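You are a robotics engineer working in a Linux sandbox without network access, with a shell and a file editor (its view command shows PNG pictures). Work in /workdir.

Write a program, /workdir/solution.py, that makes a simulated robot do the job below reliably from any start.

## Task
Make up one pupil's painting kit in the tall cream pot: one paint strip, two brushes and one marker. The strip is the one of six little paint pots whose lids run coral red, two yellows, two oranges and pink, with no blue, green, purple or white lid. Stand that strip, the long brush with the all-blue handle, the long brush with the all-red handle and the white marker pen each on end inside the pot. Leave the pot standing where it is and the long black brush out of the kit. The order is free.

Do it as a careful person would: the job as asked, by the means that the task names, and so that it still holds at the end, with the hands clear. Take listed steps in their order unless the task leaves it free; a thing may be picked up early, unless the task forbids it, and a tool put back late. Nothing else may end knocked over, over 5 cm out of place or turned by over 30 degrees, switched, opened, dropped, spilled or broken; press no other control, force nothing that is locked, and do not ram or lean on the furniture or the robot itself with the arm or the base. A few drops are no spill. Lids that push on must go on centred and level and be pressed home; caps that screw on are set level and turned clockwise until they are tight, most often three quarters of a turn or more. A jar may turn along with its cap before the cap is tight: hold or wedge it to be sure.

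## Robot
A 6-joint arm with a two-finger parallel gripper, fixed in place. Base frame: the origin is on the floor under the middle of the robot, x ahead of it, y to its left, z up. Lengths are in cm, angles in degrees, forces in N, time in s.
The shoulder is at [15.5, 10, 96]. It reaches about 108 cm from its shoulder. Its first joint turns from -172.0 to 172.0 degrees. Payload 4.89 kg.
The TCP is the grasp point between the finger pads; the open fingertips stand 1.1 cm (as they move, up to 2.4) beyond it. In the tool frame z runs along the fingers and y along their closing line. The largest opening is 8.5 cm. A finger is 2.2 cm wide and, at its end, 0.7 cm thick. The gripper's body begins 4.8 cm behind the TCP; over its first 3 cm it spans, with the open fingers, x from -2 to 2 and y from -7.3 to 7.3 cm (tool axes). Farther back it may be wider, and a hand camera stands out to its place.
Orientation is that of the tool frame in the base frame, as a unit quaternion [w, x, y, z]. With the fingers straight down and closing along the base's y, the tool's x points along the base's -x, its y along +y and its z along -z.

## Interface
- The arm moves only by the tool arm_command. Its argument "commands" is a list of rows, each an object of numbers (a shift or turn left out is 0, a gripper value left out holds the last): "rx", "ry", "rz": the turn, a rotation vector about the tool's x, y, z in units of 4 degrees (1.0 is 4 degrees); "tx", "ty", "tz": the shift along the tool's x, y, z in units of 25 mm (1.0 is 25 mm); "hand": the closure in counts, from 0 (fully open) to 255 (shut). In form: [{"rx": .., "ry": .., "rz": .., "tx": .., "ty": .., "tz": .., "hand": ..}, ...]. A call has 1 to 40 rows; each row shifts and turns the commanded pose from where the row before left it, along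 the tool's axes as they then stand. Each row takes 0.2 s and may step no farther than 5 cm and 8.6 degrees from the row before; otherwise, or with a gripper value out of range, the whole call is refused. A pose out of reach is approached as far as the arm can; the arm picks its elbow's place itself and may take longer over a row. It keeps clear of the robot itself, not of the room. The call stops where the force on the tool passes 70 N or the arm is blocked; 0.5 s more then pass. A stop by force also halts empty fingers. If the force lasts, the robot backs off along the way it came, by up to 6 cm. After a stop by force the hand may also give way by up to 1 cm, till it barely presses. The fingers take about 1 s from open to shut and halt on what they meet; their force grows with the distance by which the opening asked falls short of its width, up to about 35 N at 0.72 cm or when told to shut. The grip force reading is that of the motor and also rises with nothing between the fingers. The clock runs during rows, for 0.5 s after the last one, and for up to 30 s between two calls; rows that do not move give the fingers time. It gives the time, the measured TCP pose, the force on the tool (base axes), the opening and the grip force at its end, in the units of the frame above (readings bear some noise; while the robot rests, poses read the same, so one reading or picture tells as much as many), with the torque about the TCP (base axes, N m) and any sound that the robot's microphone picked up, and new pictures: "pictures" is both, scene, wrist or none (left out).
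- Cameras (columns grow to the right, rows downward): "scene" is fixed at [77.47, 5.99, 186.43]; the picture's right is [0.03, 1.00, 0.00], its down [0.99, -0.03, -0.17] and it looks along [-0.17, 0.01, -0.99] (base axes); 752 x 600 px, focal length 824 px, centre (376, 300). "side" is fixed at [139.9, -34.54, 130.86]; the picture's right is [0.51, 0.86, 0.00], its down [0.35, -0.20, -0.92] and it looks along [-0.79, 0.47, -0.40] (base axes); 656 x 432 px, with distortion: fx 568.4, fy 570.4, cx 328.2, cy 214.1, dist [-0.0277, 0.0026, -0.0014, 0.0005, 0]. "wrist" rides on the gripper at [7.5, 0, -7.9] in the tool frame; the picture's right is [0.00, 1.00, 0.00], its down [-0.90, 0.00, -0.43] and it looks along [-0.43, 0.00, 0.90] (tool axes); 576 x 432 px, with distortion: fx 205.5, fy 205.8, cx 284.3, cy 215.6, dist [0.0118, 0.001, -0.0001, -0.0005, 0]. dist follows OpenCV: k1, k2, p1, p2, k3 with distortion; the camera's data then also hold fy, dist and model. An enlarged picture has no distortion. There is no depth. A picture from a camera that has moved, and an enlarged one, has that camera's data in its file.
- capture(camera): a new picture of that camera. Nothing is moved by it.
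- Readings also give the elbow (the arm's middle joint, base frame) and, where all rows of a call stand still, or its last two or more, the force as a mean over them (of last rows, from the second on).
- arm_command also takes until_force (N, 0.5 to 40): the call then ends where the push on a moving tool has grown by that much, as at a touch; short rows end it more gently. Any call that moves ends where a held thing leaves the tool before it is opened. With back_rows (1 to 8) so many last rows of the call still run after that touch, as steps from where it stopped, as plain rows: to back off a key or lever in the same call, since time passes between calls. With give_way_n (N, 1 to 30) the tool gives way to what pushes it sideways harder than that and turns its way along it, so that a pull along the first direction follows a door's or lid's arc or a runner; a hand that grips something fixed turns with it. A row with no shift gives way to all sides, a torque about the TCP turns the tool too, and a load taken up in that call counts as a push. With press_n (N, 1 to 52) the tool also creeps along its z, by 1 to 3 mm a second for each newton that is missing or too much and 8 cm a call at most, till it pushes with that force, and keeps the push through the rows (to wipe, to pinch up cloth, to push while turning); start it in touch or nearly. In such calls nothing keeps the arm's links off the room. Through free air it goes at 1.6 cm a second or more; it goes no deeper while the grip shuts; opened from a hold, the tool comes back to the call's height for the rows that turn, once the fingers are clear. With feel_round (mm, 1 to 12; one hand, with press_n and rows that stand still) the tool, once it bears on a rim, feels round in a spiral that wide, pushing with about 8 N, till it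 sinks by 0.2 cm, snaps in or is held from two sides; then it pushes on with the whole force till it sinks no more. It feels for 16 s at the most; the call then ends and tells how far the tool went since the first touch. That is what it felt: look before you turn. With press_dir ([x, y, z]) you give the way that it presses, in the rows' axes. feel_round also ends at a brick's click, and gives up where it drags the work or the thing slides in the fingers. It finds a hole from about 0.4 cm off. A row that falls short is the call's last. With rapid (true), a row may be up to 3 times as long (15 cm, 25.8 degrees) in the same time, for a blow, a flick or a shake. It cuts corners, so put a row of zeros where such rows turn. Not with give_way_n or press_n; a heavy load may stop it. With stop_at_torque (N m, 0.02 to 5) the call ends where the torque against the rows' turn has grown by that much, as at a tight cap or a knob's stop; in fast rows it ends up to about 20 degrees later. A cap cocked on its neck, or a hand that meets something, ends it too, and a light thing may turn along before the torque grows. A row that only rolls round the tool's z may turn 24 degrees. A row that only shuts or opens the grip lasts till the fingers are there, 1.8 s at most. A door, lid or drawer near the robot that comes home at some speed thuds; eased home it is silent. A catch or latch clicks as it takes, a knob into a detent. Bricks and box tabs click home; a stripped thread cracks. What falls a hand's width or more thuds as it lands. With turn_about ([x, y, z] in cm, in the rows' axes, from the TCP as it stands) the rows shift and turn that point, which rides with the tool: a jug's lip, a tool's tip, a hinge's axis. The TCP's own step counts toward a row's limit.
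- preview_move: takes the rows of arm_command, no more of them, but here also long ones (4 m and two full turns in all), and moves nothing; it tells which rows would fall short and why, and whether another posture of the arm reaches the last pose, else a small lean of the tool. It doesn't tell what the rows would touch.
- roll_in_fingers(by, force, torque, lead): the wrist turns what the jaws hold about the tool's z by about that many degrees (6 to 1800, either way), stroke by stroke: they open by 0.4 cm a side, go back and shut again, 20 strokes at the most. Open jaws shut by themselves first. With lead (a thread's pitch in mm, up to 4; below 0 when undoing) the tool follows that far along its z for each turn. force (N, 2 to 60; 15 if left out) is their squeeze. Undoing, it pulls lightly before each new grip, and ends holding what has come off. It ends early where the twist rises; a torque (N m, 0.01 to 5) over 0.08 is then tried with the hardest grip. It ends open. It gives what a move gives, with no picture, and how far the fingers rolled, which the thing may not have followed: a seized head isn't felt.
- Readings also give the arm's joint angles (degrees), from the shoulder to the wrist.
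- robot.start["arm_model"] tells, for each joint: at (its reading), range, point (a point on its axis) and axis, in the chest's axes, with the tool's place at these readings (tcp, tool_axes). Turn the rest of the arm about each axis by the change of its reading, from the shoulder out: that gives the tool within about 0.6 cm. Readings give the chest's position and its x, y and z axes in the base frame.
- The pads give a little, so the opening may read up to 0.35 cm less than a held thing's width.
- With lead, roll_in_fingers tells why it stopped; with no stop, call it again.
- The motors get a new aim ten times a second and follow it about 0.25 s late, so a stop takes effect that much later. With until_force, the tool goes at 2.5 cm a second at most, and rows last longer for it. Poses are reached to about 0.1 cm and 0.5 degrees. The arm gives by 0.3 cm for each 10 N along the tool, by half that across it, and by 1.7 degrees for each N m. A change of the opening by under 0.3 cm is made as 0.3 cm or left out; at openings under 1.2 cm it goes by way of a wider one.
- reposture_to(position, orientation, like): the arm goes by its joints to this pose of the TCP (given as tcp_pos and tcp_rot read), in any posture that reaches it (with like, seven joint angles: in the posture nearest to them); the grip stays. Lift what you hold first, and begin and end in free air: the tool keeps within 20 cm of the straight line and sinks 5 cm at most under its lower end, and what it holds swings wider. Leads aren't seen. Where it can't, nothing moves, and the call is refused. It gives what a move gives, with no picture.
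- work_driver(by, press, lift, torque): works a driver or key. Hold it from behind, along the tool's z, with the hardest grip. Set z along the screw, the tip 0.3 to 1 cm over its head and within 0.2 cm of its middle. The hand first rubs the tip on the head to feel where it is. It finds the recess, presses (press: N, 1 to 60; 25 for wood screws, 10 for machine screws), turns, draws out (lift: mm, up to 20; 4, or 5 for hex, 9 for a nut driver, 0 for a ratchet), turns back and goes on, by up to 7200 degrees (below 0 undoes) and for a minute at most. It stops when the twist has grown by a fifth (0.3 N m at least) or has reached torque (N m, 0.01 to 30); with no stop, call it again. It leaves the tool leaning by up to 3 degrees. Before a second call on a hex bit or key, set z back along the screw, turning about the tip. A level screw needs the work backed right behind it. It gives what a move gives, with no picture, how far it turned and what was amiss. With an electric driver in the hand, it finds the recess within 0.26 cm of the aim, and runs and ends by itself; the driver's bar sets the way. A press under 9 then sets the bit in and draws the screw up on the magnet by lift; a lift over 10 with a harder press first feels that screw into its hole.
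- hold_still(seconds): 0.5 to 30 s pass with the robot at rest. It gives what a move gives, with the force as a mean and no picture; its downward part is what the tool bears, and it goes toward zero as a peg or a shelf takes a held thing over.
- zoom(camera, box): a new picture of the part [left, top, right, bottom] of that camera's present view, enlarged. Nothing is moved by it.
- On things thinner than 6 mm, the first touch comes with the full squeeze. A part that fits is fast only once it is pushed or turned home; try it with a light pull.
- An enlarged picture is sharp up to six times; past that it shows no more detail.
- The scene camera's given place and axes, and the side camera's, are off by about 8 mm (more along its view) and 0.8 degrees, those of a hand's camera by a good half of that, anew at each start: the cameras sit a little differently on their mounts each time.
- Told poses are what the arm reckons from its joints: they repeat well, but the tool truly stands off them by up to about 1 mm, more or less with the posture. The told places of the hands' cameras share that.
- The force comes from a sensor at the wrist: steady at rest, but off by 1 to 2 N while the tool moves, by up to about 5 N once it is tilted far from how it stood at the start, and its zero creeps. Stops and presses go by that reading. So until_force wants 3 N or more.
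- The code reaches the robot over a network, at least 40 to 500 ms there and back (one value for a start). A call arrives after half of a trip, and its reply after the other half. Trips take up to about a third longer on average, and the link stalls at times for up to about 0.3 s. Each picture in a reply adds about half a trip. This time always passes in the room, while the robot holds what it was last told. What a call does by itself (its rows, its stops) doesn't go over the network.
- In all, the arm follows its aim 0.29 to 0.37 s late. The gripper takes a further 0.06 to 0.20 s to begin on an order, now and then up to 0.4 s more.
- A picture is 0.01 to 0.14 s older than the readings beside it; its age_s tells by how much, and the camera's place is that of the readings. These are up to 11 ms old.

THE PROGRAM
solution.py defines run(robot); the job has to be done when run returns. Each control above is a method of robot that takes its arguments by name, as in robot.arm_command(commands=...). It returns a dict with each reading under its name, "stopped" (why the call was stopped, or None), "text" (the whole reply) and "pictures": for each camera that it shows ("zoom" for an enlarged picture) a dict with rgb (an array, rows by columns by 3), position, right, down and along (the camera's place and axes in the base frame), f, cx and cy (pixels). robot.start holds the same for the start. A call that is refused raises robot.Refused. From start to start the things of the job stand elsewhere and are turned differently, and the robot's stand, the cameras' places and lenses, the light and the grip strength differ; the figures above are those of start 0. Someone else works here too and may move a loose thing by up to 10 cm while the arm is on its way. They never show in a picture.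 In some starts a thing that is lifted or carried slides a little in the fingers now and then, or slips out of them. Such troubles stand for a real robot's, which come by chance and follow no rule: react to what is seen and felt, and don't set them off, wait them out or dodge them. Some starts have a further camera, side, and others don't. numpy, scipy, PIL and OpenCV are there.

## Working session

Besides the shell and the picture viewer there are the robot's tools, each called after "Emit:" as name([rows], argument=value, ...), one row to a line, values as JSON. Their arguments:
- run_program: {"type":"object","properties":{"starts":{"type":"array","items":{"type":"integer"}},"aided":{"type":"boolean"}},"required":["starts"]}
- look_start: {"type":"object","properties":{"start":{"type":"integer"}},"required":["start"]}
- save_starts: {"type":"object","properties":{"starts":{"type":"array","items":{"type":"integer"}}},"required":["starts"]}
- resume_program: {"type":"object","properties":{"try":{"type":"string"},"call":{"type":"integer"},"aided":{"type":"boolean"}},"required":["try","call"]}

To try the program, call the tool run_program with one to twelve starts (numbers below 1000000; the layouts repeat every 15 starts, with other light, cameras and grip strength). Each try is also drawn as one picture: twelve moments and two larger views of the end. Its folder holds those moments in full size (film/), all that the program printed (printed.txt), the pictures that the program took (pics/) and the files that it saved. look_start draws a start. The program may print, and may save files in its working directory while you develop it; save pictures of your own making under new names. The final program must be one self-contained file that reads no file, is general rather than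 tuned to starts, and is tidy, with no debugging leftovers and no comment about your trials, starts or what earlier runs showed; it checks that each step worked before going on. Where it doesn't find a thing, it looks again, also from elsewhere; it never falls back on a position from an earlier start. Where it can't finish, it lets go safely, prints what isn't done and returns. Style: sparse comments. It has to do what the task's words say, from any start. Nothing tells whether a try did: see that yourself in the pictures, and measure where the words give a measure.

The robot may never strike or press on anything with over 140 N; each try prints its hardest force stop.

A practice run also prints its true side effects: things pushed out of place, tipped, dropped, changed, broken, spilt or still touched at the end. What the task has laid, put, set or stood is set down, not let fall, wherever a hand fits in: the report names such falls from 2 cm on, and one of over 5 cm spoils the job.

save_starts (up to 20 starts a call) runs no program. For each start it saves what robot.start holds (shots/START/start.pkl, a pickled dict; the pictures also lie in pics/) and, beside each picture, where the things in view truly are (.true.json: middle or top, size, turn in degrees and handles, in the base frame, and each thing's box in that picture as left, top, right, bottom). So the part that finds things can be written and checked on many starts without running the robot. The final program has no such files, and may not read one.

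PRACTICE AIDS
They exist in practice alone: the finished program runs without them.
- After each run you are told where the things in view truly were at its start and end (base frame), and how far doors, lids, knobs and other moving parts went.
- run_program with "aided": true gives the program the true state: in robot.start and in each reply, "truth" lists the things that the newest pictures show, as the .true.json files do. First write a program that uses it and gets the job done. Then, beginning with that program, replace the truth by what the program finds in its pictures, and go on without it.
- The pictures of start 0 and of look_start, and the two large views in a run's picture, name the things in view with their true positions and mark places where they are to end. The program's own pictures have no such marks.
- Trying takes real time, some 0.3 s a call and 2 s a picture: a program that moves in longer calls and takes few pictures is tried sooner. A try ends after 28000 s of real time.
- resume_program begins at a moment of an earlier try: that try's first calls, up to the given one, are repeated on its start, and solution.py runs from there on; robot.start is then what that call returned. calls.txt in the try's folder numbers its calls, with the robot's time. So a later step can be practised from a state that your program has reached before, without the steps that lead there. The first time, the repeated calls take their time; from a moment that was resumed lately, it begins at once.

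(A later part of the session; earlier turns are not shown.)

View /workdir/v/a.png

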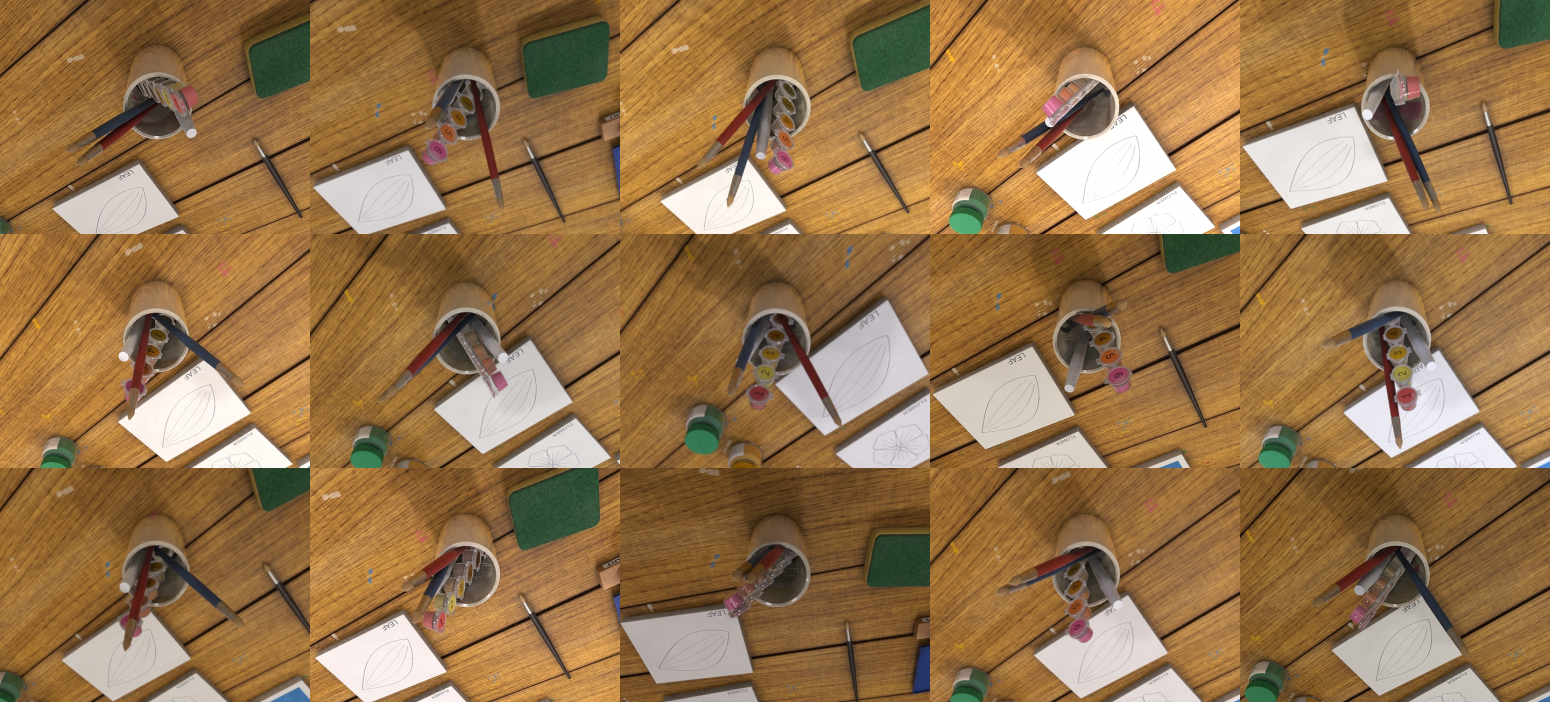

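Emit:
run_program(starts=[30000,41102,52205,63311,74413,85514,96607,107703,118809,129904])

```text
start 30000: the program ran to its end; ended at 326 s after 161 calls; force stops 0; side effects: none; picture: runs/024_start30000/film.png
truly, at the start (base frame, cm): warm paint strip middle [64.1, -19.0, 75.8], turned -65.0 degrees; brush pot middle [66.7, 13.4, 80.0], turned 99.0 degrees; blue round brush middle [85.2, 31.5, 75.5], turned -130.0 degrees; red round brush middle [82.2, 34.2, 75.5], turned -130.0 degrees; white marker pen middle [74.0, -11.1, 75.7], turned -118.0 degrees; sponge middle [60.8, 28.3, 76.6]; index card middle [52.3, 39.6, 75.1], turned -135.0 degrees; rubber stamp middle [65.0, 41.0, 78.9], turned -45.0 degrees
truly, at the end (base frame, cm): warm paint strip middle [68.2, 13.9, 83.3], turned 51.0 degrees; brush pot middle [66.7, 13.4, 80.0], turned 99.0 degrees; blue round brush middle [66.2, 10.9, 85.0], turned -79.0 degrees; red round brush middle [65.4, 11.0, 85.1], turned -81.0 degrees; white marker pen middle [66.4, 15.4, 82.6], turned -76.0 degrees; pink paint lid middle [68.8, 15.8, 90.1], turned to -0.0 degrees (shut 0.0, open 150.0); orange paint lid middle [68.2, 15.1, 87.5], turned to -0.0 degrees (shut 0.0, open 150.0); amber paint lid middle [67.6, 14.4, 84.8], turned to -0.0 degrees (shut 0.0, open 150.0); yellow paint lid middle [67.0, 13.6, 82.1], turned to -0.0 degrees (shut 0.0, open 150.0); lemon paint lid middle [66.4, 12.9, 79.5], turned to -0.0 degrees (shut 0.0, open 150.0); coral paint lid middle [65.8, 12.1, 76.8], turned to -0.0 degrees (shut 0.0, open 150.0); sponge middle [60.8, 28.3, 76.6]; leaf canvas block middle [90.5, 11.3, 75.8], turned -47.0 degrees; black round brush middle [79.1, 37.0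, 75.5], turned -130.0 degrees
truly, parts that move: coral paint lid turns from 0 (shut) to 150 (open) degrees: -0 at the start, -0 to -0 on the way, -0 at the end; lemon paint lid turns from 0 (shut) to 150 (open) degrees: -0 at the start, -0 to -0 on the way, -0 at the end; yellow paint lid turns from 0 (shut) to 150 (open) degrees: -0 at the start, -0 to -0 on the way, -0 at the end; amber paint lid turns from 0 (shut) to 150 (open) degrees: -0 at the start, -0 to -0 on the way, -0 at the end; orange paint lid turns from 0 (shut) to 150 (open) degrees: -0 at the start, -0 to -0 on the way, -0 at the end; pink paint lid turns from 0 (shut) to 150 (open) degrees: -0 at the start, -0 to -0 on the way, -0 at the end; ink pad lid turns from 0 (shut) to 175 (open) degrees: 175 at the start, 175 to 175 on the way, 175 at the end
the kit stands in the pot

start 41102: the program ran to its end; ended at 394 s after 170 calls; force stops 0; side effects: none; picture: runs/024_start41102/film.png
truly, at the start (base frame, cm): warm paint strip middle [63.4, -21.7, 75.8], turned -73.0 degrees; brush pot middle [64.0, 12.0, 80.0], turned 101.0 degrees; blue round brush middle [81.7, 27.9, 75.5], turned -130.0 degrees; red round brush middle [70.2, 36.0, 75.5], turned -146.0 degrees; white marker pen middle [87.3, -32.3, 75.7], turned -31.0 degrees; sponge middle [57.3, 24.7, 76.6]; index card middle [48.8, 36.1, 75.1], turned -135.0 degrees
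truly, at the end (base frame, cm): warm paint strip middle [65.3, 12.9, 83.3], turned -7.0 degrees; brush pot middle [64.0, 11.9, 80.0], turned 100.0 degrees; blue round brush middle [63.0, 14.5, 85.5], turned 68.0 degrees; red round brush middle [66.6, 11.4, 84.9], turned 18.0 degrees; white marker pen middle [62.9, 11.4, 82.6], turned -54.0 degrees; pink paint lid middle [67.0, 13.3, 90.2], turned to -0.0 degrees (shut 0.0, open 150.0); orange paint lid middle [66.1, 13.4, 87.6], turned to -0.0 degrees (shut 0.0, open 150.0); amber paint lid middle [65.2, 13.5, 84.9], turned to -0.0 degrees (shut 0.0, open 150.0); yellow paint lid middle [64.3, 13.6, 82.2], turned to -0.0 degrees (shut 0.0, open 150.0); lemon paint lid middle [63.3, 13.8, 79.6], turned to -0.0 degrees (shut 0.0, open 150.0); coral paint lid middle [62.4, 13.9, 76.9], turned to -0.0 degrees (shut 0.0, open 150.0); sponge middle [57.3, 24.7, 76.6]; leaf canvas block middle [87.0, 7.8, 75.8], turned -47.0 degrees; black round brush middle [75.6, 33.5, 75.5], turned -130.0 degrees; rubber stamp middle [61.5, 37.5, 78.9], turned -45.0 degrees
truly, parts that move: coral paint lid turns from 0 (shut) to 150 (open) degrees: -0 at the start, -0 to -0 on the way, -0 at the end; lemon paint lid turns from 0 (shut) to 150 (open) degrees: -0 at the start, -0 to -0 on the way, -0 at the end; yellow paint lid turns from 0 (shut) to 150 (open) degrees: -0 at the start, -0 to -0 on the way, -0 at the end; amber paint lid turns from 0 (shut) to 150 (open) degrees: -0 at the start, -0 to -0 on the way, -0 at the end; orange paint lid turns from 0 (shut) to 150 (open) degrees: -0 at the start, -0 to 0.4 on the way, -0 at the end; pink paint lid turns from 0 (shut) to 150 (open) degrees: -0 at the start, -0 to -0 on the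 way, -0 at the end; ink pad lid turns from 0 (shut) to 175 (open) degrees: 175 at the start, 175 to 175 on the way, 175 at the end
the kit stands in the pot

start 52205: the program ran to its end; ended at 327 s after 160 calls; force stops 0; side effects: none; picture: runs/024_start52205/film.png
truly, at the start (base frame, cm): warm paint strip middle [68.3, -23.7, 75.8], turned 35.0 degrees; brush pot middle [70.1, 2.6, 80.0], turned -47.0 degrees; blue round brush middle [81.7, 28.0, 75.5], turned -130.0 degrees; red round brush middle [78.6, 30.7, 75.5], turned -130.0 degrees; white marker pen middle [78.2, -43.4, 75.7], turned 147.0 degrees; orange paint lid middle [71.8, -21.4, 76.7], turned to -0.0 degrees (shut 0.0, open 150.0); amber paint lid middle [69.5, -23.0, 76.7], turned to -0.0 degrees (shut 0.0, open 150.0); pink paint lid middle [74.2, -19.8, 76.7], turned to -0.0 degrees (shut 0.0, open 150.0); yellow paint lid middle [67.2, -24.6, 76.7], turned to -0.0 degrees (shut 0.0, open 150.0); lemon paint lid middle [64.9, -26.2, 76.7], turned to -0.0 degrees (shut 0.0, open 150.0); coral paint lid middle [62.5, -27.8, 76.7], turned to -0.0 degrees (shut 0.0, open 150.0); sponge middle [57.3, 24.8, 76.6]
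truly, at the end (base frame, cm): warm paint strip middle [71.7, 2.3, 83.3], turned -47.0 degrees; brush pot middle [70.1, 2.6, 80.0], turned -47.0 degrees; blue round brush middle [70.4, 5.2, 85.0], turned 63.0 degrees; red round brush middle [68.9, 0.1, 85.2], turned -76.0 degrees; white marker pen middle [70.0, 0.6, 82.6], turned -86.0 degrees; pink paint lid middle [72.6, 0.5, 90.1], turned to -0.0 degrees (shut 0.0, open 150.0); orange paint lid middle [71.9, 1.3, 87.5], turned to -0.0 degrees (shut 0.0, open 150.0); amber paint lid middle [71.2, 2.0, 84.9], turned to -0.0 degrees (shut 0.0, open 150.0); yellow paint lid middle [70.5, 2.8, 82.2], turned to 0.0 degrees (shut 0.0, open 150.0); lemon paint lid middle [69.8, 3.5, 79.6], turned to -0.0 degrees (shut 0.0, open 150.0); coral paint lid middle [69.1, 4.2, 76.9], turned to -0.0 degrees (shut 0.0, open 150.0); leaf canvas block middle [87.0, 7.8, 75.8], turned -47.0 degrees; green jar lid middle [96.2, -14.1, 80.6], turned 0.0 degrees; green paint jar middle [96.2, -14.1, 78.0], turned 0.0 degrees; yellow jar lid middle [104.1, -7.9, 80.6], turned 9.0 degrees
truly, parts that move: orange paint lid turns from 0 (shut) to 150 (open) degrees: -0 at the start, -0 to 0.1 on the way, -0 at the end; amber paint lid turns from 0 (shut) to 150 (open) degrees: -0 at the start, -0 to -0 on the way, -0 at the end; pink paint lid turns from 0 (shut) to 150 (open) degrees: -0 at the start, -0 to -0 on the way, -0 at the end; yellow paint lid turns from 0 (shut) to 150 (open) degrees: -0 at the start, -0 to -0 on the way, 0 at the end; lemon paint lid turns from 0 (shut) to 150 (open) degrees: -0 at the start, -0 to -0 on the way, -0 at the end; coral paint lid turns from 0 (shut) to 150 (open) degrees: -0 at the start,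 -0 to -0 on the way, -0 at the end; ink pad lid turns from 0 (shut) to 175 (open) degrees: 175 at the start, 175 to 175 on the way, 175 at the end
the kit stands in the pot

start 63311: the program ran to its end; ended at 338 s after 165 calls; force stops 0; side effects: none; picture: runs/024_start63311/film.png
truly, at the start (base frame, cm): warm paint strip middle [47.3, -3.5, 75.8], turned 58.0 degrees; brush pot middle [64.3, 16.3, 80.0], turned -37.0 degrees; blue round brush middle [81.7, 28.0, 75.5], turned -130.0 degrees; red round brush middle [78.6, 30.7, 75.5], turned -130.0 degrees; white marker pen middle [85.5, -36.4, 75.7], turned 59.0 degrees; coral paint lid middle [43.6, -9.5, 76.7], turned to -0.0 degrees (shut 0.0, open 150.0); lemon paint lid middle [45.1, -7.1, 76.7], turned to -0.0 degrees (shut 0.0, open 150.0); yellow paint lid middle [46.6, -4.7, 76.7], turned to -0.0 degrees (shut 0.0, open 150.0); amber paint lid middle [48.1, -2.3, 76.7], turned to -0.0 degrees (shut 0.0, open 150.0); orange paint lid middle [49.6, 0.1, 76.7], turned to -0.0 degrees (shut 0.0, open 150.0); pink paint lid middle [51.1, 2.5, 76.7], turned to -0.0 degrees (shut 0.0, open 150.0)
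truly, at the end (base frame, cm): warm paint strip middle [62.7, 16.8, 83.4], turned 13.0 degrees; brush pot middle [64.3, 16.3, 80.0], turned -37.0 degrees; blue round brush middle [65.4, 18.6, 84.9], turned 83.0 degrees; red round brush middle [66.2, 18.2, 85.0], turned 82.0 degrees; white marker pen middle [64.4, 14.4, 82.6], turned 121.0 degrees; coral paint lid middle [61.3, 17.2, 90.4], turned to -0.0 degrees (shut 0.0, open 150.0); lemon paint lid middle [62.1, 17.3, 87.7], turned to -0.0 degrees (shut 0.0, open 150.0); yellow paint lid middle [62.8, 17.5, 84.9], turned to 0.0 degrees (shut 0.0, open 150.0); amber paint lid middle [63.5, 17.7, 82.2], turned to 0.0 degrees (shut 0.0, open 150.0); orange paint lid middle [64.2, 17.8, 79.5], turned to -0.0 degrees (shut 0.0, open 150.0); pink paint lid middle [65.0, 18.0, 76.7], turned to -0.0 degrees (shut 0.0, open 150.0); sponge middle [57.3, 24.8, 76.6]; leaf canvas block middle [87.0, 7.8, 75.8], turned -47.0 degrees; black round brush middle [75.6, 33.5, 75.5], turned -130.0 degrees; rubber stamp middle [61.5, 37.5, 78.9], turned -45.0 degrees
truly, parts that move: coral paint lid turns from 0 (shut) to 150 (open) degrees: -0 at the start, -0 to -0 on the way, -0 at the end; lemon paint lid turns from 0 (shut) to 150 (open) degrees: -0 at the start, -0 to -0 on the way, -0 at the end; yellow paint lid turns from 0 (shut) to 150 (open) degrees: -0 at the start, -0 to -0 on the way, 0 at the end; amber paint lid turns from 0 (shut) to 150 (open) degrees: -0 at the start, -0 to -0 on the way, 0 at the end; orange paint lid turns from 0 (shut) to 150 (open) degrees: -0 at the start, -0 to -0 on the way, -0 at the end; pink paint lid turns from 0 (shut) to 150 (open) degrees: -0 at the start, -0 to -0 on the way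, -0 at the end; ink pad lid turns from 0 (shut) to 175 (open) degrees: 175 at the start, 175 to 175 on the way, 175 at the end
the kit stands in the pot

start 74413: the program ran to its end; ended at 367 s after 163 calls; force stops 0; side effects: none; picture: runs/024_start74413/film.png
truly, at the start (base frame, cm): warm paint strip middle [75.3, -13.1, 75.8], turned 85.0 degrees; brush pot middle [66.7, 6.7, 80.0], turned 41.0 degrees; blue round brush middle [78.1, 31.5, 75.5], turned -130.0 degrees; red round brush middle [71.5, 43.6, 75.5], turned 36.0 degrees; white marker pen middle [70.8, -32.6, 75.7], turned -74.0 degrees
truly, at the end (base frame, cm): warm paint strip middle [65.3, 7.5, 83.5], turned 104.0 degrees; brush pot middle [66.8, 6.7, 80.0], turned 41.0 degrees; blue round brush middle [64.8, 4.9, 85.0], turned -161.0 degrees; red round brush middle [69.6, 5.9, 85.7], turned -26.0 degrees; white marker pen middle [66.5, 8.6, 82.6], turned -102.0 degrees; pink paint lid middle [64.6, 8.4, 90.5], turned to -0.0 degrees (shut 0.0, open 150.0); orange paint lid middle [64.8, 7.7, 87.8], turned to -0.0 degrees (shut 0.0, open 150.0); amber paint lid middle [65.0, 7.0, 85.0], turned to -0.0 degrees (shut 0.0, open 150.0); yellow paint lid middle [65.2, 6.2, 82.3], turned to -0.0 degrees (shut 0.0, open 150.0); lemon paint lid middle [65.4, 5.5, 79.6], turned to -0.0 degrees (shut 0.0, open 150.0); coral paint lid middle [65.6, 4.8, 76.9], turned to -0.0 degrees (shut 0.0, open 150.0); leaf canvas block middle [83.4, 11.3, 75.8], turned -47.0 degrees; green jar lid middle [92.6, -10.6, 80.6], turned 0.0 degrees; green paint jar middle [92.6, -10.6, 78.0], turned 0.0 degrees; yellow jar lid middle [100.6, -4.4, 80.6], turned 9.0 degrees
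truly, parts that move: pink paint lid turns from 0 (shut) to 150 (open) degrees: -0 at the start, -0 to -0 on the way, -0 at the end; orange paint lid turns from 0 (shut) to 150 (open) degrees: -0 at the start, -0 to -0 on the way, -0 at the end; amber paint lid turns from 0 (shut) to 150 (open) degrees: -0 at the start, -0 to -0 on the way, -0 at the end; yellow paint lid turns from 0 (shut) to 150 (open) degrees: -0 at the start, -0 to -0 on the way, -0 at the end; lemon paint lid turns from 0 (shut) to 150 (open) degrees: -0 at the start, -0 to -0 on the way, -0 at the end; coral paint lid turns from 0 (shut) to 150 (open) degrees: -0 at the start, -0 to -0 on the way, -0 at the end; ink pad lid turns from 0 (shut) to 175 (open) degrees: 175 at the start, 175 to 175 on the way, 175 at the end; dryer switch slides from 0 (shut) to 14 (open) mm: 0 at the start, 0 to 0 on the way, 0 at the end
the kit stands in the pot

start 85514: the program ran to its end; ended at 333 s after 159 calls; force stops 0; side effects: none; picture: runs/024_start85514/film.png
truly, at the start (base frame, cm): warm paint strip middle [84.5, -8.0, 75.8], turned -163.0 degrees; brush pot middle [74.5, 8.3, 80.0], turned 3.0 degrees; blue round brush middle [87.8, 28.7, 75.5], turned 45.0 degrees; red round brush middle [82.2, 34.2, 75.5], turned -130.0 degrees; white marker pen middle [78.9, -32.2, 75.7], turned -22.0 degrees; index card middle [52.3, 39.6, 75.1], turned -135.0 degrees; sponge middle [60.8, 28.3, 76.6]
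truly, at the end (base frame, cm): warm paint strip middle [75.8, 7.5, 83.2], turned -45.0 degrees; brush pot middle [74.5, 8.3, 80.0], turned 3.0 degrees; blue round brush middle [74.2, 11.0, 85.0], turned 72.0 degrees; red round brush middle [73.2, 10.7, 85.3], turned 72.0 degrees; white marker pen middle [74.2, 6.3, 82.6], turned 65.0 degrees; pink paint lid middle [77.9, 6.5, 89.9], turned to -0.0 degrees (shut 0.0, open 150.0); orange paint lid middle [77.2, 7.2, 87.3], turned to -0.0 degrees (shut 0.0, open 150.0); amber paint lid middle [76.4, 8.0, 84.7], turned to -0.0 degrees (shut 0.0, open 150.0); yellow paint lid middle [75.7, 8.7, 82.0], turned to -0.0 degrees (shut 0.0, open 150.0); lemon paint lid middle [74.9, 9.5, 79.4], turned to -0.0 degrees (shut 0.0, open 150.0); coral paint lid middle [74.2, 10.2, 76.8], turned to -0.0 degrees (shut 0.0, open 150.0); leaf canvas block middle [90.5, 11.3, 75.8], turned -47.0 degrees; green jar lid middle [99.7, -10.6, 80.6], turned 0.0 degrees; green paint jar middle [99.7, -10.6, 78.0], turned 0.0 degrees; yellow jar lid middle [107.6, -4.4, 80.6], turned 9.0 degrees; sponge middle [60.8, 28.3, 76.6]
truly, parts that move: lemon paint lid turns from 0 (shut) to 150 (open) degrees: -0 at the start, -0 to -0 on the way, -0 at the end; coral paint lid turns from 0 (shut) to 150 (open) degrees: -0 at the start, -0 to -0 on the way, -0 at the end; yellow paint lid turns from 0 (shut) to 150 (open) degrees: -0 at the start, -0 to -0 on the way, -0 at the end; amber paint lid turns from 0 (shut) to 150 (open) degrees: -0 at the start, -0 to -0 on the way, -0 at the end; orange paint lid turns from 0 (shut) to 150 (open) degrees: -0 at the start, -0 to 0.1 on the way, -0 at the end; pink paint lid turns from 0 (shut) to 150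 (open) degrees: -0 at the start, -0 to -0 on the way, -0 at the end; ink pad lid turns from 0 (shut) to 175 (open) degrees: 175 at the start, 175 to 175 on the way, 175 at the end
the kit stands in the pot

start 96607: the program ran to its end; ended at 351 s after 159 calls; force stops 0; side effects: none; picture: runs/024_start96607/film.png
truly, at the start (base frame, cm): warm paint strip middle [76.2, -13.5, 75.8], turned -169.0 degrees; brush pot middle [78.6, 3.5, 80.0], turned 110.0 degrees; blue round brush middle [82.9, 30.1, 75.5], turned 43.0 degrees; red round brush middle [75.6, 33.9, 75.5], turned 38.0 degrees; white marker pen middle [63.9, -13.7, 75.7], turned -140.0 degrees; pink paint lid middle [69.2, -14.7, 76.7], turned to -0.0 degrees (shut 0.0, open 150.0)
truly, at the end (base frame, cm): warm paint strip middle [79.9, 2.6, 83.3], turned 117.0 degrees; brush pot middle [78.6, 3.5, 80.0], turned 110.0 degrees; blue round brush middle [76.1, 1.9, 86.0], turned -139.0 degrees; red round brush middle [79.9, 5.7, 84.8], turned 35.0 degrees; white marker pen middle [78.1, 1.5, 82.6], turned -103.0 degrees; coral paint lid middle [80.2, 0.8, 90.2], turned to -0.0 degrees (shut 0.0, open 150.0); lemon paint lid middle [79.7, 1.7, 87.5], turned to -0.0 degrees (shut 0.0, open 150.0); yellow paint lid middle [79.3, 2.5, 84.9], turned to -0.0 degrees (shut 0.0, open 150.0); amber paint lid middle [78.9, 3.3, 82.2], turned to -0.0 degrees (shut 0.0, open 150.0); orange paint lid middle [78.4, 4.2, 79.5], turned to -0.0 degrees (shut 0.0, open 150.0); green jar lid middle [96.2, -7.1, 80.6], turned 0.0 degrees; pink paint lid middle [78.0, 5.0, 76.8], turned to -0.0 degrees (shut 0.0, open 150.0); green paint jar middle [96.2, -7.1, 78.0], turned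 0.0 degrees; yellow jar lid middle [104.1, -0.8, 80.6], turned 9.0 degrees; leaf canvas block middle [87.0, 14.9, 75.8], turned -47.0 degrees; yellow paint jar middle [104.1, -0.8, 78.0], turned 9.0 degrees
truly, parts that move: pink paint lid turns from 0 (shut) to 150 (open) degrees: -0 at the start, -0 to -0 on the way, -0 at the end; coral paint lid turns from 0 (shut) to 150 (open) degrees: -0 at the start, -0 to 0.1 on the way, -0 at the end; lemon paint lid turns from 0 (shut) to 150 (open) degrees: -0 at the start, -0 to -0 on the way, -0 at the end; yellow paint lid turns from 0 (shut) to 150 (open) degrees: -0 at the start, -0 to -0 on the way, -0 at the end; amber paint lid turns from 0 (shut) to 150 (open) degrees: -0 at the start, -0 to -0 on the way, -0 at the end; orange paint lid turns from 0 (shut) to 150 (open) degrees: -0 at the start, -0 to -0 on the way, -0 at the end; ink pad lid turns from 0 (shut) to 175 (open) degrees: 175 at the start, 175 to 175 on the way, 175 at the end
the kit stands in the pot

start 107703: the program ran to its end; ended at 311 s after 159 calls; force stops 0; side effects: none; picture: runs/024_start107703/film.png
truly, at the start (base frame, cm): warm paint strip middle [65.3, -15.6, 75.8], turned -137.0 degrees; brush pot middle [70.0, 6.5, 80.0], turned 163.0 degrees; blue round brush middle [78.1, 31.5, 75.5], turned -130.0 degrees; red round brush middle [80.9, 26.7, 75.5], turned 39.0 degrees; white marker pen middle [79.6, -16.4, 75.7], turned -135.0 degrees; orange paint lid middle [62.1, -18.4, 76.7], turned to -0.0 degrees (shut 0.0, open 150.0); pink paint lid middle [60.0, -20.4, 76.7], turned to -0.0 degrees (shut 0.0, open 150.0); amber paint lid middle [64.2, -16.5, 76.7], turned to -0.0 degrees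 (shut 0.0, open 150.0); yellow paint lid middle [66.3, -14.6, 76.7], turned to -0.0 degrees (shut 0.0, open 150.0); lemon paint lid middle [68.3, -12.7, 76.7], turned to -0.0 degrees (shut 0.0, open 150.0); coral paint lid middle [70.4, -10.8, 76.7], turned to -0.0 degrees (shut 0.0, open 150.0)
truly, at the end (base frame, cm): warm paint strip middle [68.9, 5.2, 83.4], turned -100.0 degrees; brush pot middle [70.0, 6.6, 80.0], turned 163.0 degrees; blue round brush middle [68.4, 8.6, 84.9], turned 145.0 degrees; red round brush middle [71.9, 4.7, 85.0], turned -80.0 degrees; white marker pen middle [70.6, 4.7, 82.6], turned -80.0 degrees; pink paint lid middle [69.0, 4.0, 90.5], turned to -0.0 degrees (shut 0.0, open 150.0); orange paint lid middle [69.1, 4.8, 87.7], turned to -0.0 degrees (shut 0.0, open 150.0); amber paint lid middle [69.3, 5.6, 85.0], turned to -0.0 degrees (shut 0.0, open 150.0); yellow paint lid middle [69.4, 6.4, 82.3], turned to -0.0 degrees (shut 0.0, open 150.0); lemon paint lid middle [69.6, 7.2, 79.6], turned to -0.0 degrees (shut 0.0, open 150.0); coral paint lid middle [69.7, 8.0, 76.9], turned to -0.0 degrees (shut 0.0, open 150.0); leaf canvas block middle [83.4, 11.3, 75.8], turned -47.0 degrees; green jar lid middle [92.6, -10.6, 80.6], turned 0.0 degrees; yellow jar lid middle [100.6, -4.4, 80.6], turned 9.0 degrees; green paint jar middle [92.6, -10.6, 78.0], turned 0.0 degrees; yellow paint jar middle [100.6, -4.4, 78.0], turned 9.0 degrees
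truly, parts that move: orange paint lid turns from 0 (shut) to 150 (open) degrees: -0 at the start, -0 to -0 on the way, -0 at the end; pink paint lid turns from 0 (shut) to 150 (open) degrees: -0 at the start, -0 to -0 on the way, -0 at the end; amber paint lid turns from 0 (shut) to 150 (open) degrees: -0 at the start, -0 to -0 on the way, -0 at the end; yellow paint lid turns from 0 (shut) to 150 (open) degrees: -0 at the start, -0 to -0 on the way, -0 at the end; lemon paint lid turns from 0 (shut) to 150 (open) degrees: -0 at the start, -0 to -0 on the way, -0 at the end; coral paint lid turns from 0 (shut) to 150 (open) degrees: -0 at the start, -0 to -0 on the way, -0 at the end; ink pad lid turns from 0 (shut) to 175 (open) degrees: 175 at the start, 175 to 175 on the way, 175 at the end
the kit stands in the pot

start 118809: the program ran to its end; ended at 342 s after 163 calls; force stops 0; side effects: none; picture: runs/024_start118809/film.png
truly, at the start (base frame, cm): warm paint strip middle [65.8, -6.6, 75.8], turned 46.0 degrees; brush pot middle [68.4, 7.2, 80.0], turned 87.0 degrees; blue round brush middle [78.1, 31.5, 75.5], turned -130.0 degrees; red round brush middle [76.5, 47.7, 75.5], turned 48.0 degrees; white marker pen middle [86.3, -33.0, 75.7], turned -95.0 degrees; sponge middle [53.7, 28.3, 76.6]; rubber stamp middle [58.0, 41.0, 78.9], turned -45.0 degrees; index card middle [45.3, 39.6, 75.1], turned -135.0 degrees
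truly, at the end (base frame, cm): warm paint strip middle [69.9, 7.5, 83.2], turned -137.0 degrees; brush pot middle [68.4, 7.2, 80.0], turned 87.0 degrees; blue round brush middle [67.3, 4.8, 85.0], turned -93.0 degrees; red round brush middle [66.5, 5.2, 85.2], turned -93.0 degrees; white marker pen middle [67.9, 9.2, 82.6], turned -39.0 degrees; coral paint lid middle [71.0, 9.4, 90.0], turned to -0.0 degrees (shut 0.0, open 150.0); lemon paint lid middle [70.2, 8.7, 87.4], turned to -0.0 degrees (shut 0.0, open 150.0); yellow paint lid middle [69.4, 7.9, 84.8], turned to -0.0 degrees (shut 0.0, open 150.0); amber paint lid middle [68.7, 7.2, 82.1], turned to -0.0 degrees (shut 0.0, open 150.0); orange paint lid middle [67.9, 6.5, 79.5], turned to -0.0 degrees (shut 0.0, open 150.0); pink paint lid middle [67.1, 5.7, 76.9], turned to -0.0 degrees (shut 0.0, open 150.0); leaf canvas block middle [83.4, 11.3, 75.8], turned -47.0 degrees; green jar lid middle [92.6, -10.6, 80.6], turned 0.0 degrees; green paint jar middle [92.6, -10.6, 78.0], turned 0.0 degrees; yellow jar lid middle [100.6, -4.4, 80.6], turned 9.0 degrees; yellow paint jar middle [100.6, -4.4, 78.0], turned 9.0 degrees
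truly, parts that move: pink paint lid turns from 0 (shut) to 150 (open) degrees: -0 at the start, -0 to -0 on the way, -0 at the end; orange paint lid turns from 0 (shut) to 150 (open) degrees: -0 at the start, -0 to -0 on the way, -0 at the end; amber paint lid turns from 0 (shut) to 150 (open) degrees: -0 at the start, -0 to -0 on the way, -0 at the end; yellow paint lid turns from 0 (shut) to 150 (open) degrees: -0 at the start, -0 to -0 on the way, -0 at the end; lemon paint lid turns from 0 (shut) to 150 (open) degrees: -0 at the start, -0 to -0 on the way, -0 at the end; coral paint lid turns from 0 (shut) to 150 (open) degrees: -0 at the start, -0 to -0 on the way, -0 at the end; ink pad lid turns from 0 (shut) to 175 (open) degrees: 175 at the start, 175 to 175 on the way, 175 at the end; dryer switch slides from 0 (shut) to 14 (open) mm: 0 at the start, 0 to 0 on the way, 0 at the end
the kit stands in the pot

start 129904: the program ran to its end; ended at 378 s after 167 calls; force stops 0; side effects: none; picture: runs/024_start129904/film.png
truly, at the start (base frame, cm): warm paint strip middle [47.0, -20.0, 75.8], turned -59.0 degrees; brush pot middle [59.4, -20.6, 80.0], turned 64.0 degrees; blue round brush middle [77.5, -18.0, 75.5], turned -175.0 degrees; red round brush middle [89.1, -2.5, 75.5], turned 18.0 degrees; white marker pen middle [40.8, -78.4, 75.7], turned 123.0 degrees; pink paint lid middle [50.6, -26.1, 76.7], turned to -0.0 degrees (shut 0.0, open 150.0); orange paint lid middle [49.1, -23.7, 76.7], turned to -0.0 degrees (shut 0.0, open 150.0); amber paint lid middle [47.7, -21.3, 76.7], turned to -0.0 degrees (shut 0.0, open 150.0); yellow paint lid middle [46.2, -18.8, 76.7], turned to -0.0 degrees (shut 0.0, open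 150.0); leaf canvas block middle [67.0, -36.0, 75.8], turned -92.0 degrees; lemon paint lid middle [44.8, -16.4, 76.7], turned to -0.0 degrees (shut 0.0, open 150.0); green jar lid middle [58.0, -58.0, 80.6], turned -45.0 degrees; coral paint lid middle [43.3, -13.9, 76.7], turned to -0.0 degrees (shut 0.0, open 150.0); green paint jar middle [58.0, -58.0, 78.0], turned -45.0 degrees; yellow jar lid middle [68.0, -59.2, 80.6], turned -36.0 degrees
truly, at the end (base frame, cm): warm paint strip middle [58.8, -19.3, 83.1], turned -34.0 degrees; brush pot middle [59.4, -20.6, 80.0], turned 64.0 degrees; blue round brush middle [62.0, -20.7, 85.0], turned 18.0 degrees; red round brush middle [62.0, -21.5, 85.4], turned 30.0 degrees; white marker pen middle [57.3, -21.2, 82.6], turned -152.0 degrees; coral paint lid middle [56.1, -18.6, 89.6], turned to -0.0 degrees (shut 0.0, open 150.0); lemon paint lid middle [57.0, -19.2, 87.1], turned to -0.0 degrees (shut 0.0, open 150.0); yellow paint lid middle [58.0, -19.9, 84.5], turned to -0.0 degrees (shut 0.0, open 150.0); amber paint lid middle [58.9, -20.5, 81.9], turned to -0.0 degrees (shut 0.0, open 150.0); orange paint lid middle [59.8, -21.2, 79.3], turned to -0.0 degrees (shut 0.0, open 150.0); pink paint lid middle [60.8, -21.8, 76.7], turned to 0.0 degrees (shut 0.0, open 150.0); leaf canvas block middle [67.0, -36.0, 75.8], turned -92.0 degrees; sponge middle [58.0, -3.0, 76.6]; black round brush middle [77.1, -9.8, 75.5], turned -175.0 degrees; flower canvas block middle [84.0, -37.0, 75.8], turned -87.0 degrees; green jar lid middle [58.0, -58.0, 80.6], turned -45.0 degrees
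truly, parts that move: pink paint lid turns from 0 (shut) to 150 (open) degrees: -0 at the start, -0 to -0 on the way, 0 at the end; orange paint lid turns from 0 (shut) to 150 (open) degrees: -0 at the start, -0 to -0 on the way, -0 at the end; amber paint lid turns from 0 (shut) to 150 (open) degrees: -0 at the start, -0 to -0 on the way, -0 at the end; yellow paint lid turns from 0 (shut) to 150 (open) degrees: -0 at the start, -0 to -0 on the way, -0 at the end; lemon paint lid turns from 0 (shut) to 150 (open) degrees: -0 at the start, -0 to 0.1 on the way, -0 at the end; coral paint lid turns from 0 (shut) to 150 (open) degrees: -0 at the start, -0 to -0 on the way, -0 at the end; ink pad lid turns from 0 (shut) to 175 (open) degrees: 175 at the start, 175 to 175 on the way, 175 at the end; dryer switch slides from 0 (shut) to 14 (open) mm: 0 at the start, 0 to 0 on the way, 0 at the end
the kit stands in the pot
```

```bash
cd /workdir && cmp solution.py dev/final_v2.txt && echo identical && python3 -m py_compile solution.py && echo compiles && wc -l solution.py && grep -nE "open\(|pickle|truth|np\.load|imread|imwrite" solution.py || echo "no file access or truth use"
```

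```text
identical
compiles
1296 solution.py
no file access or truth use
```

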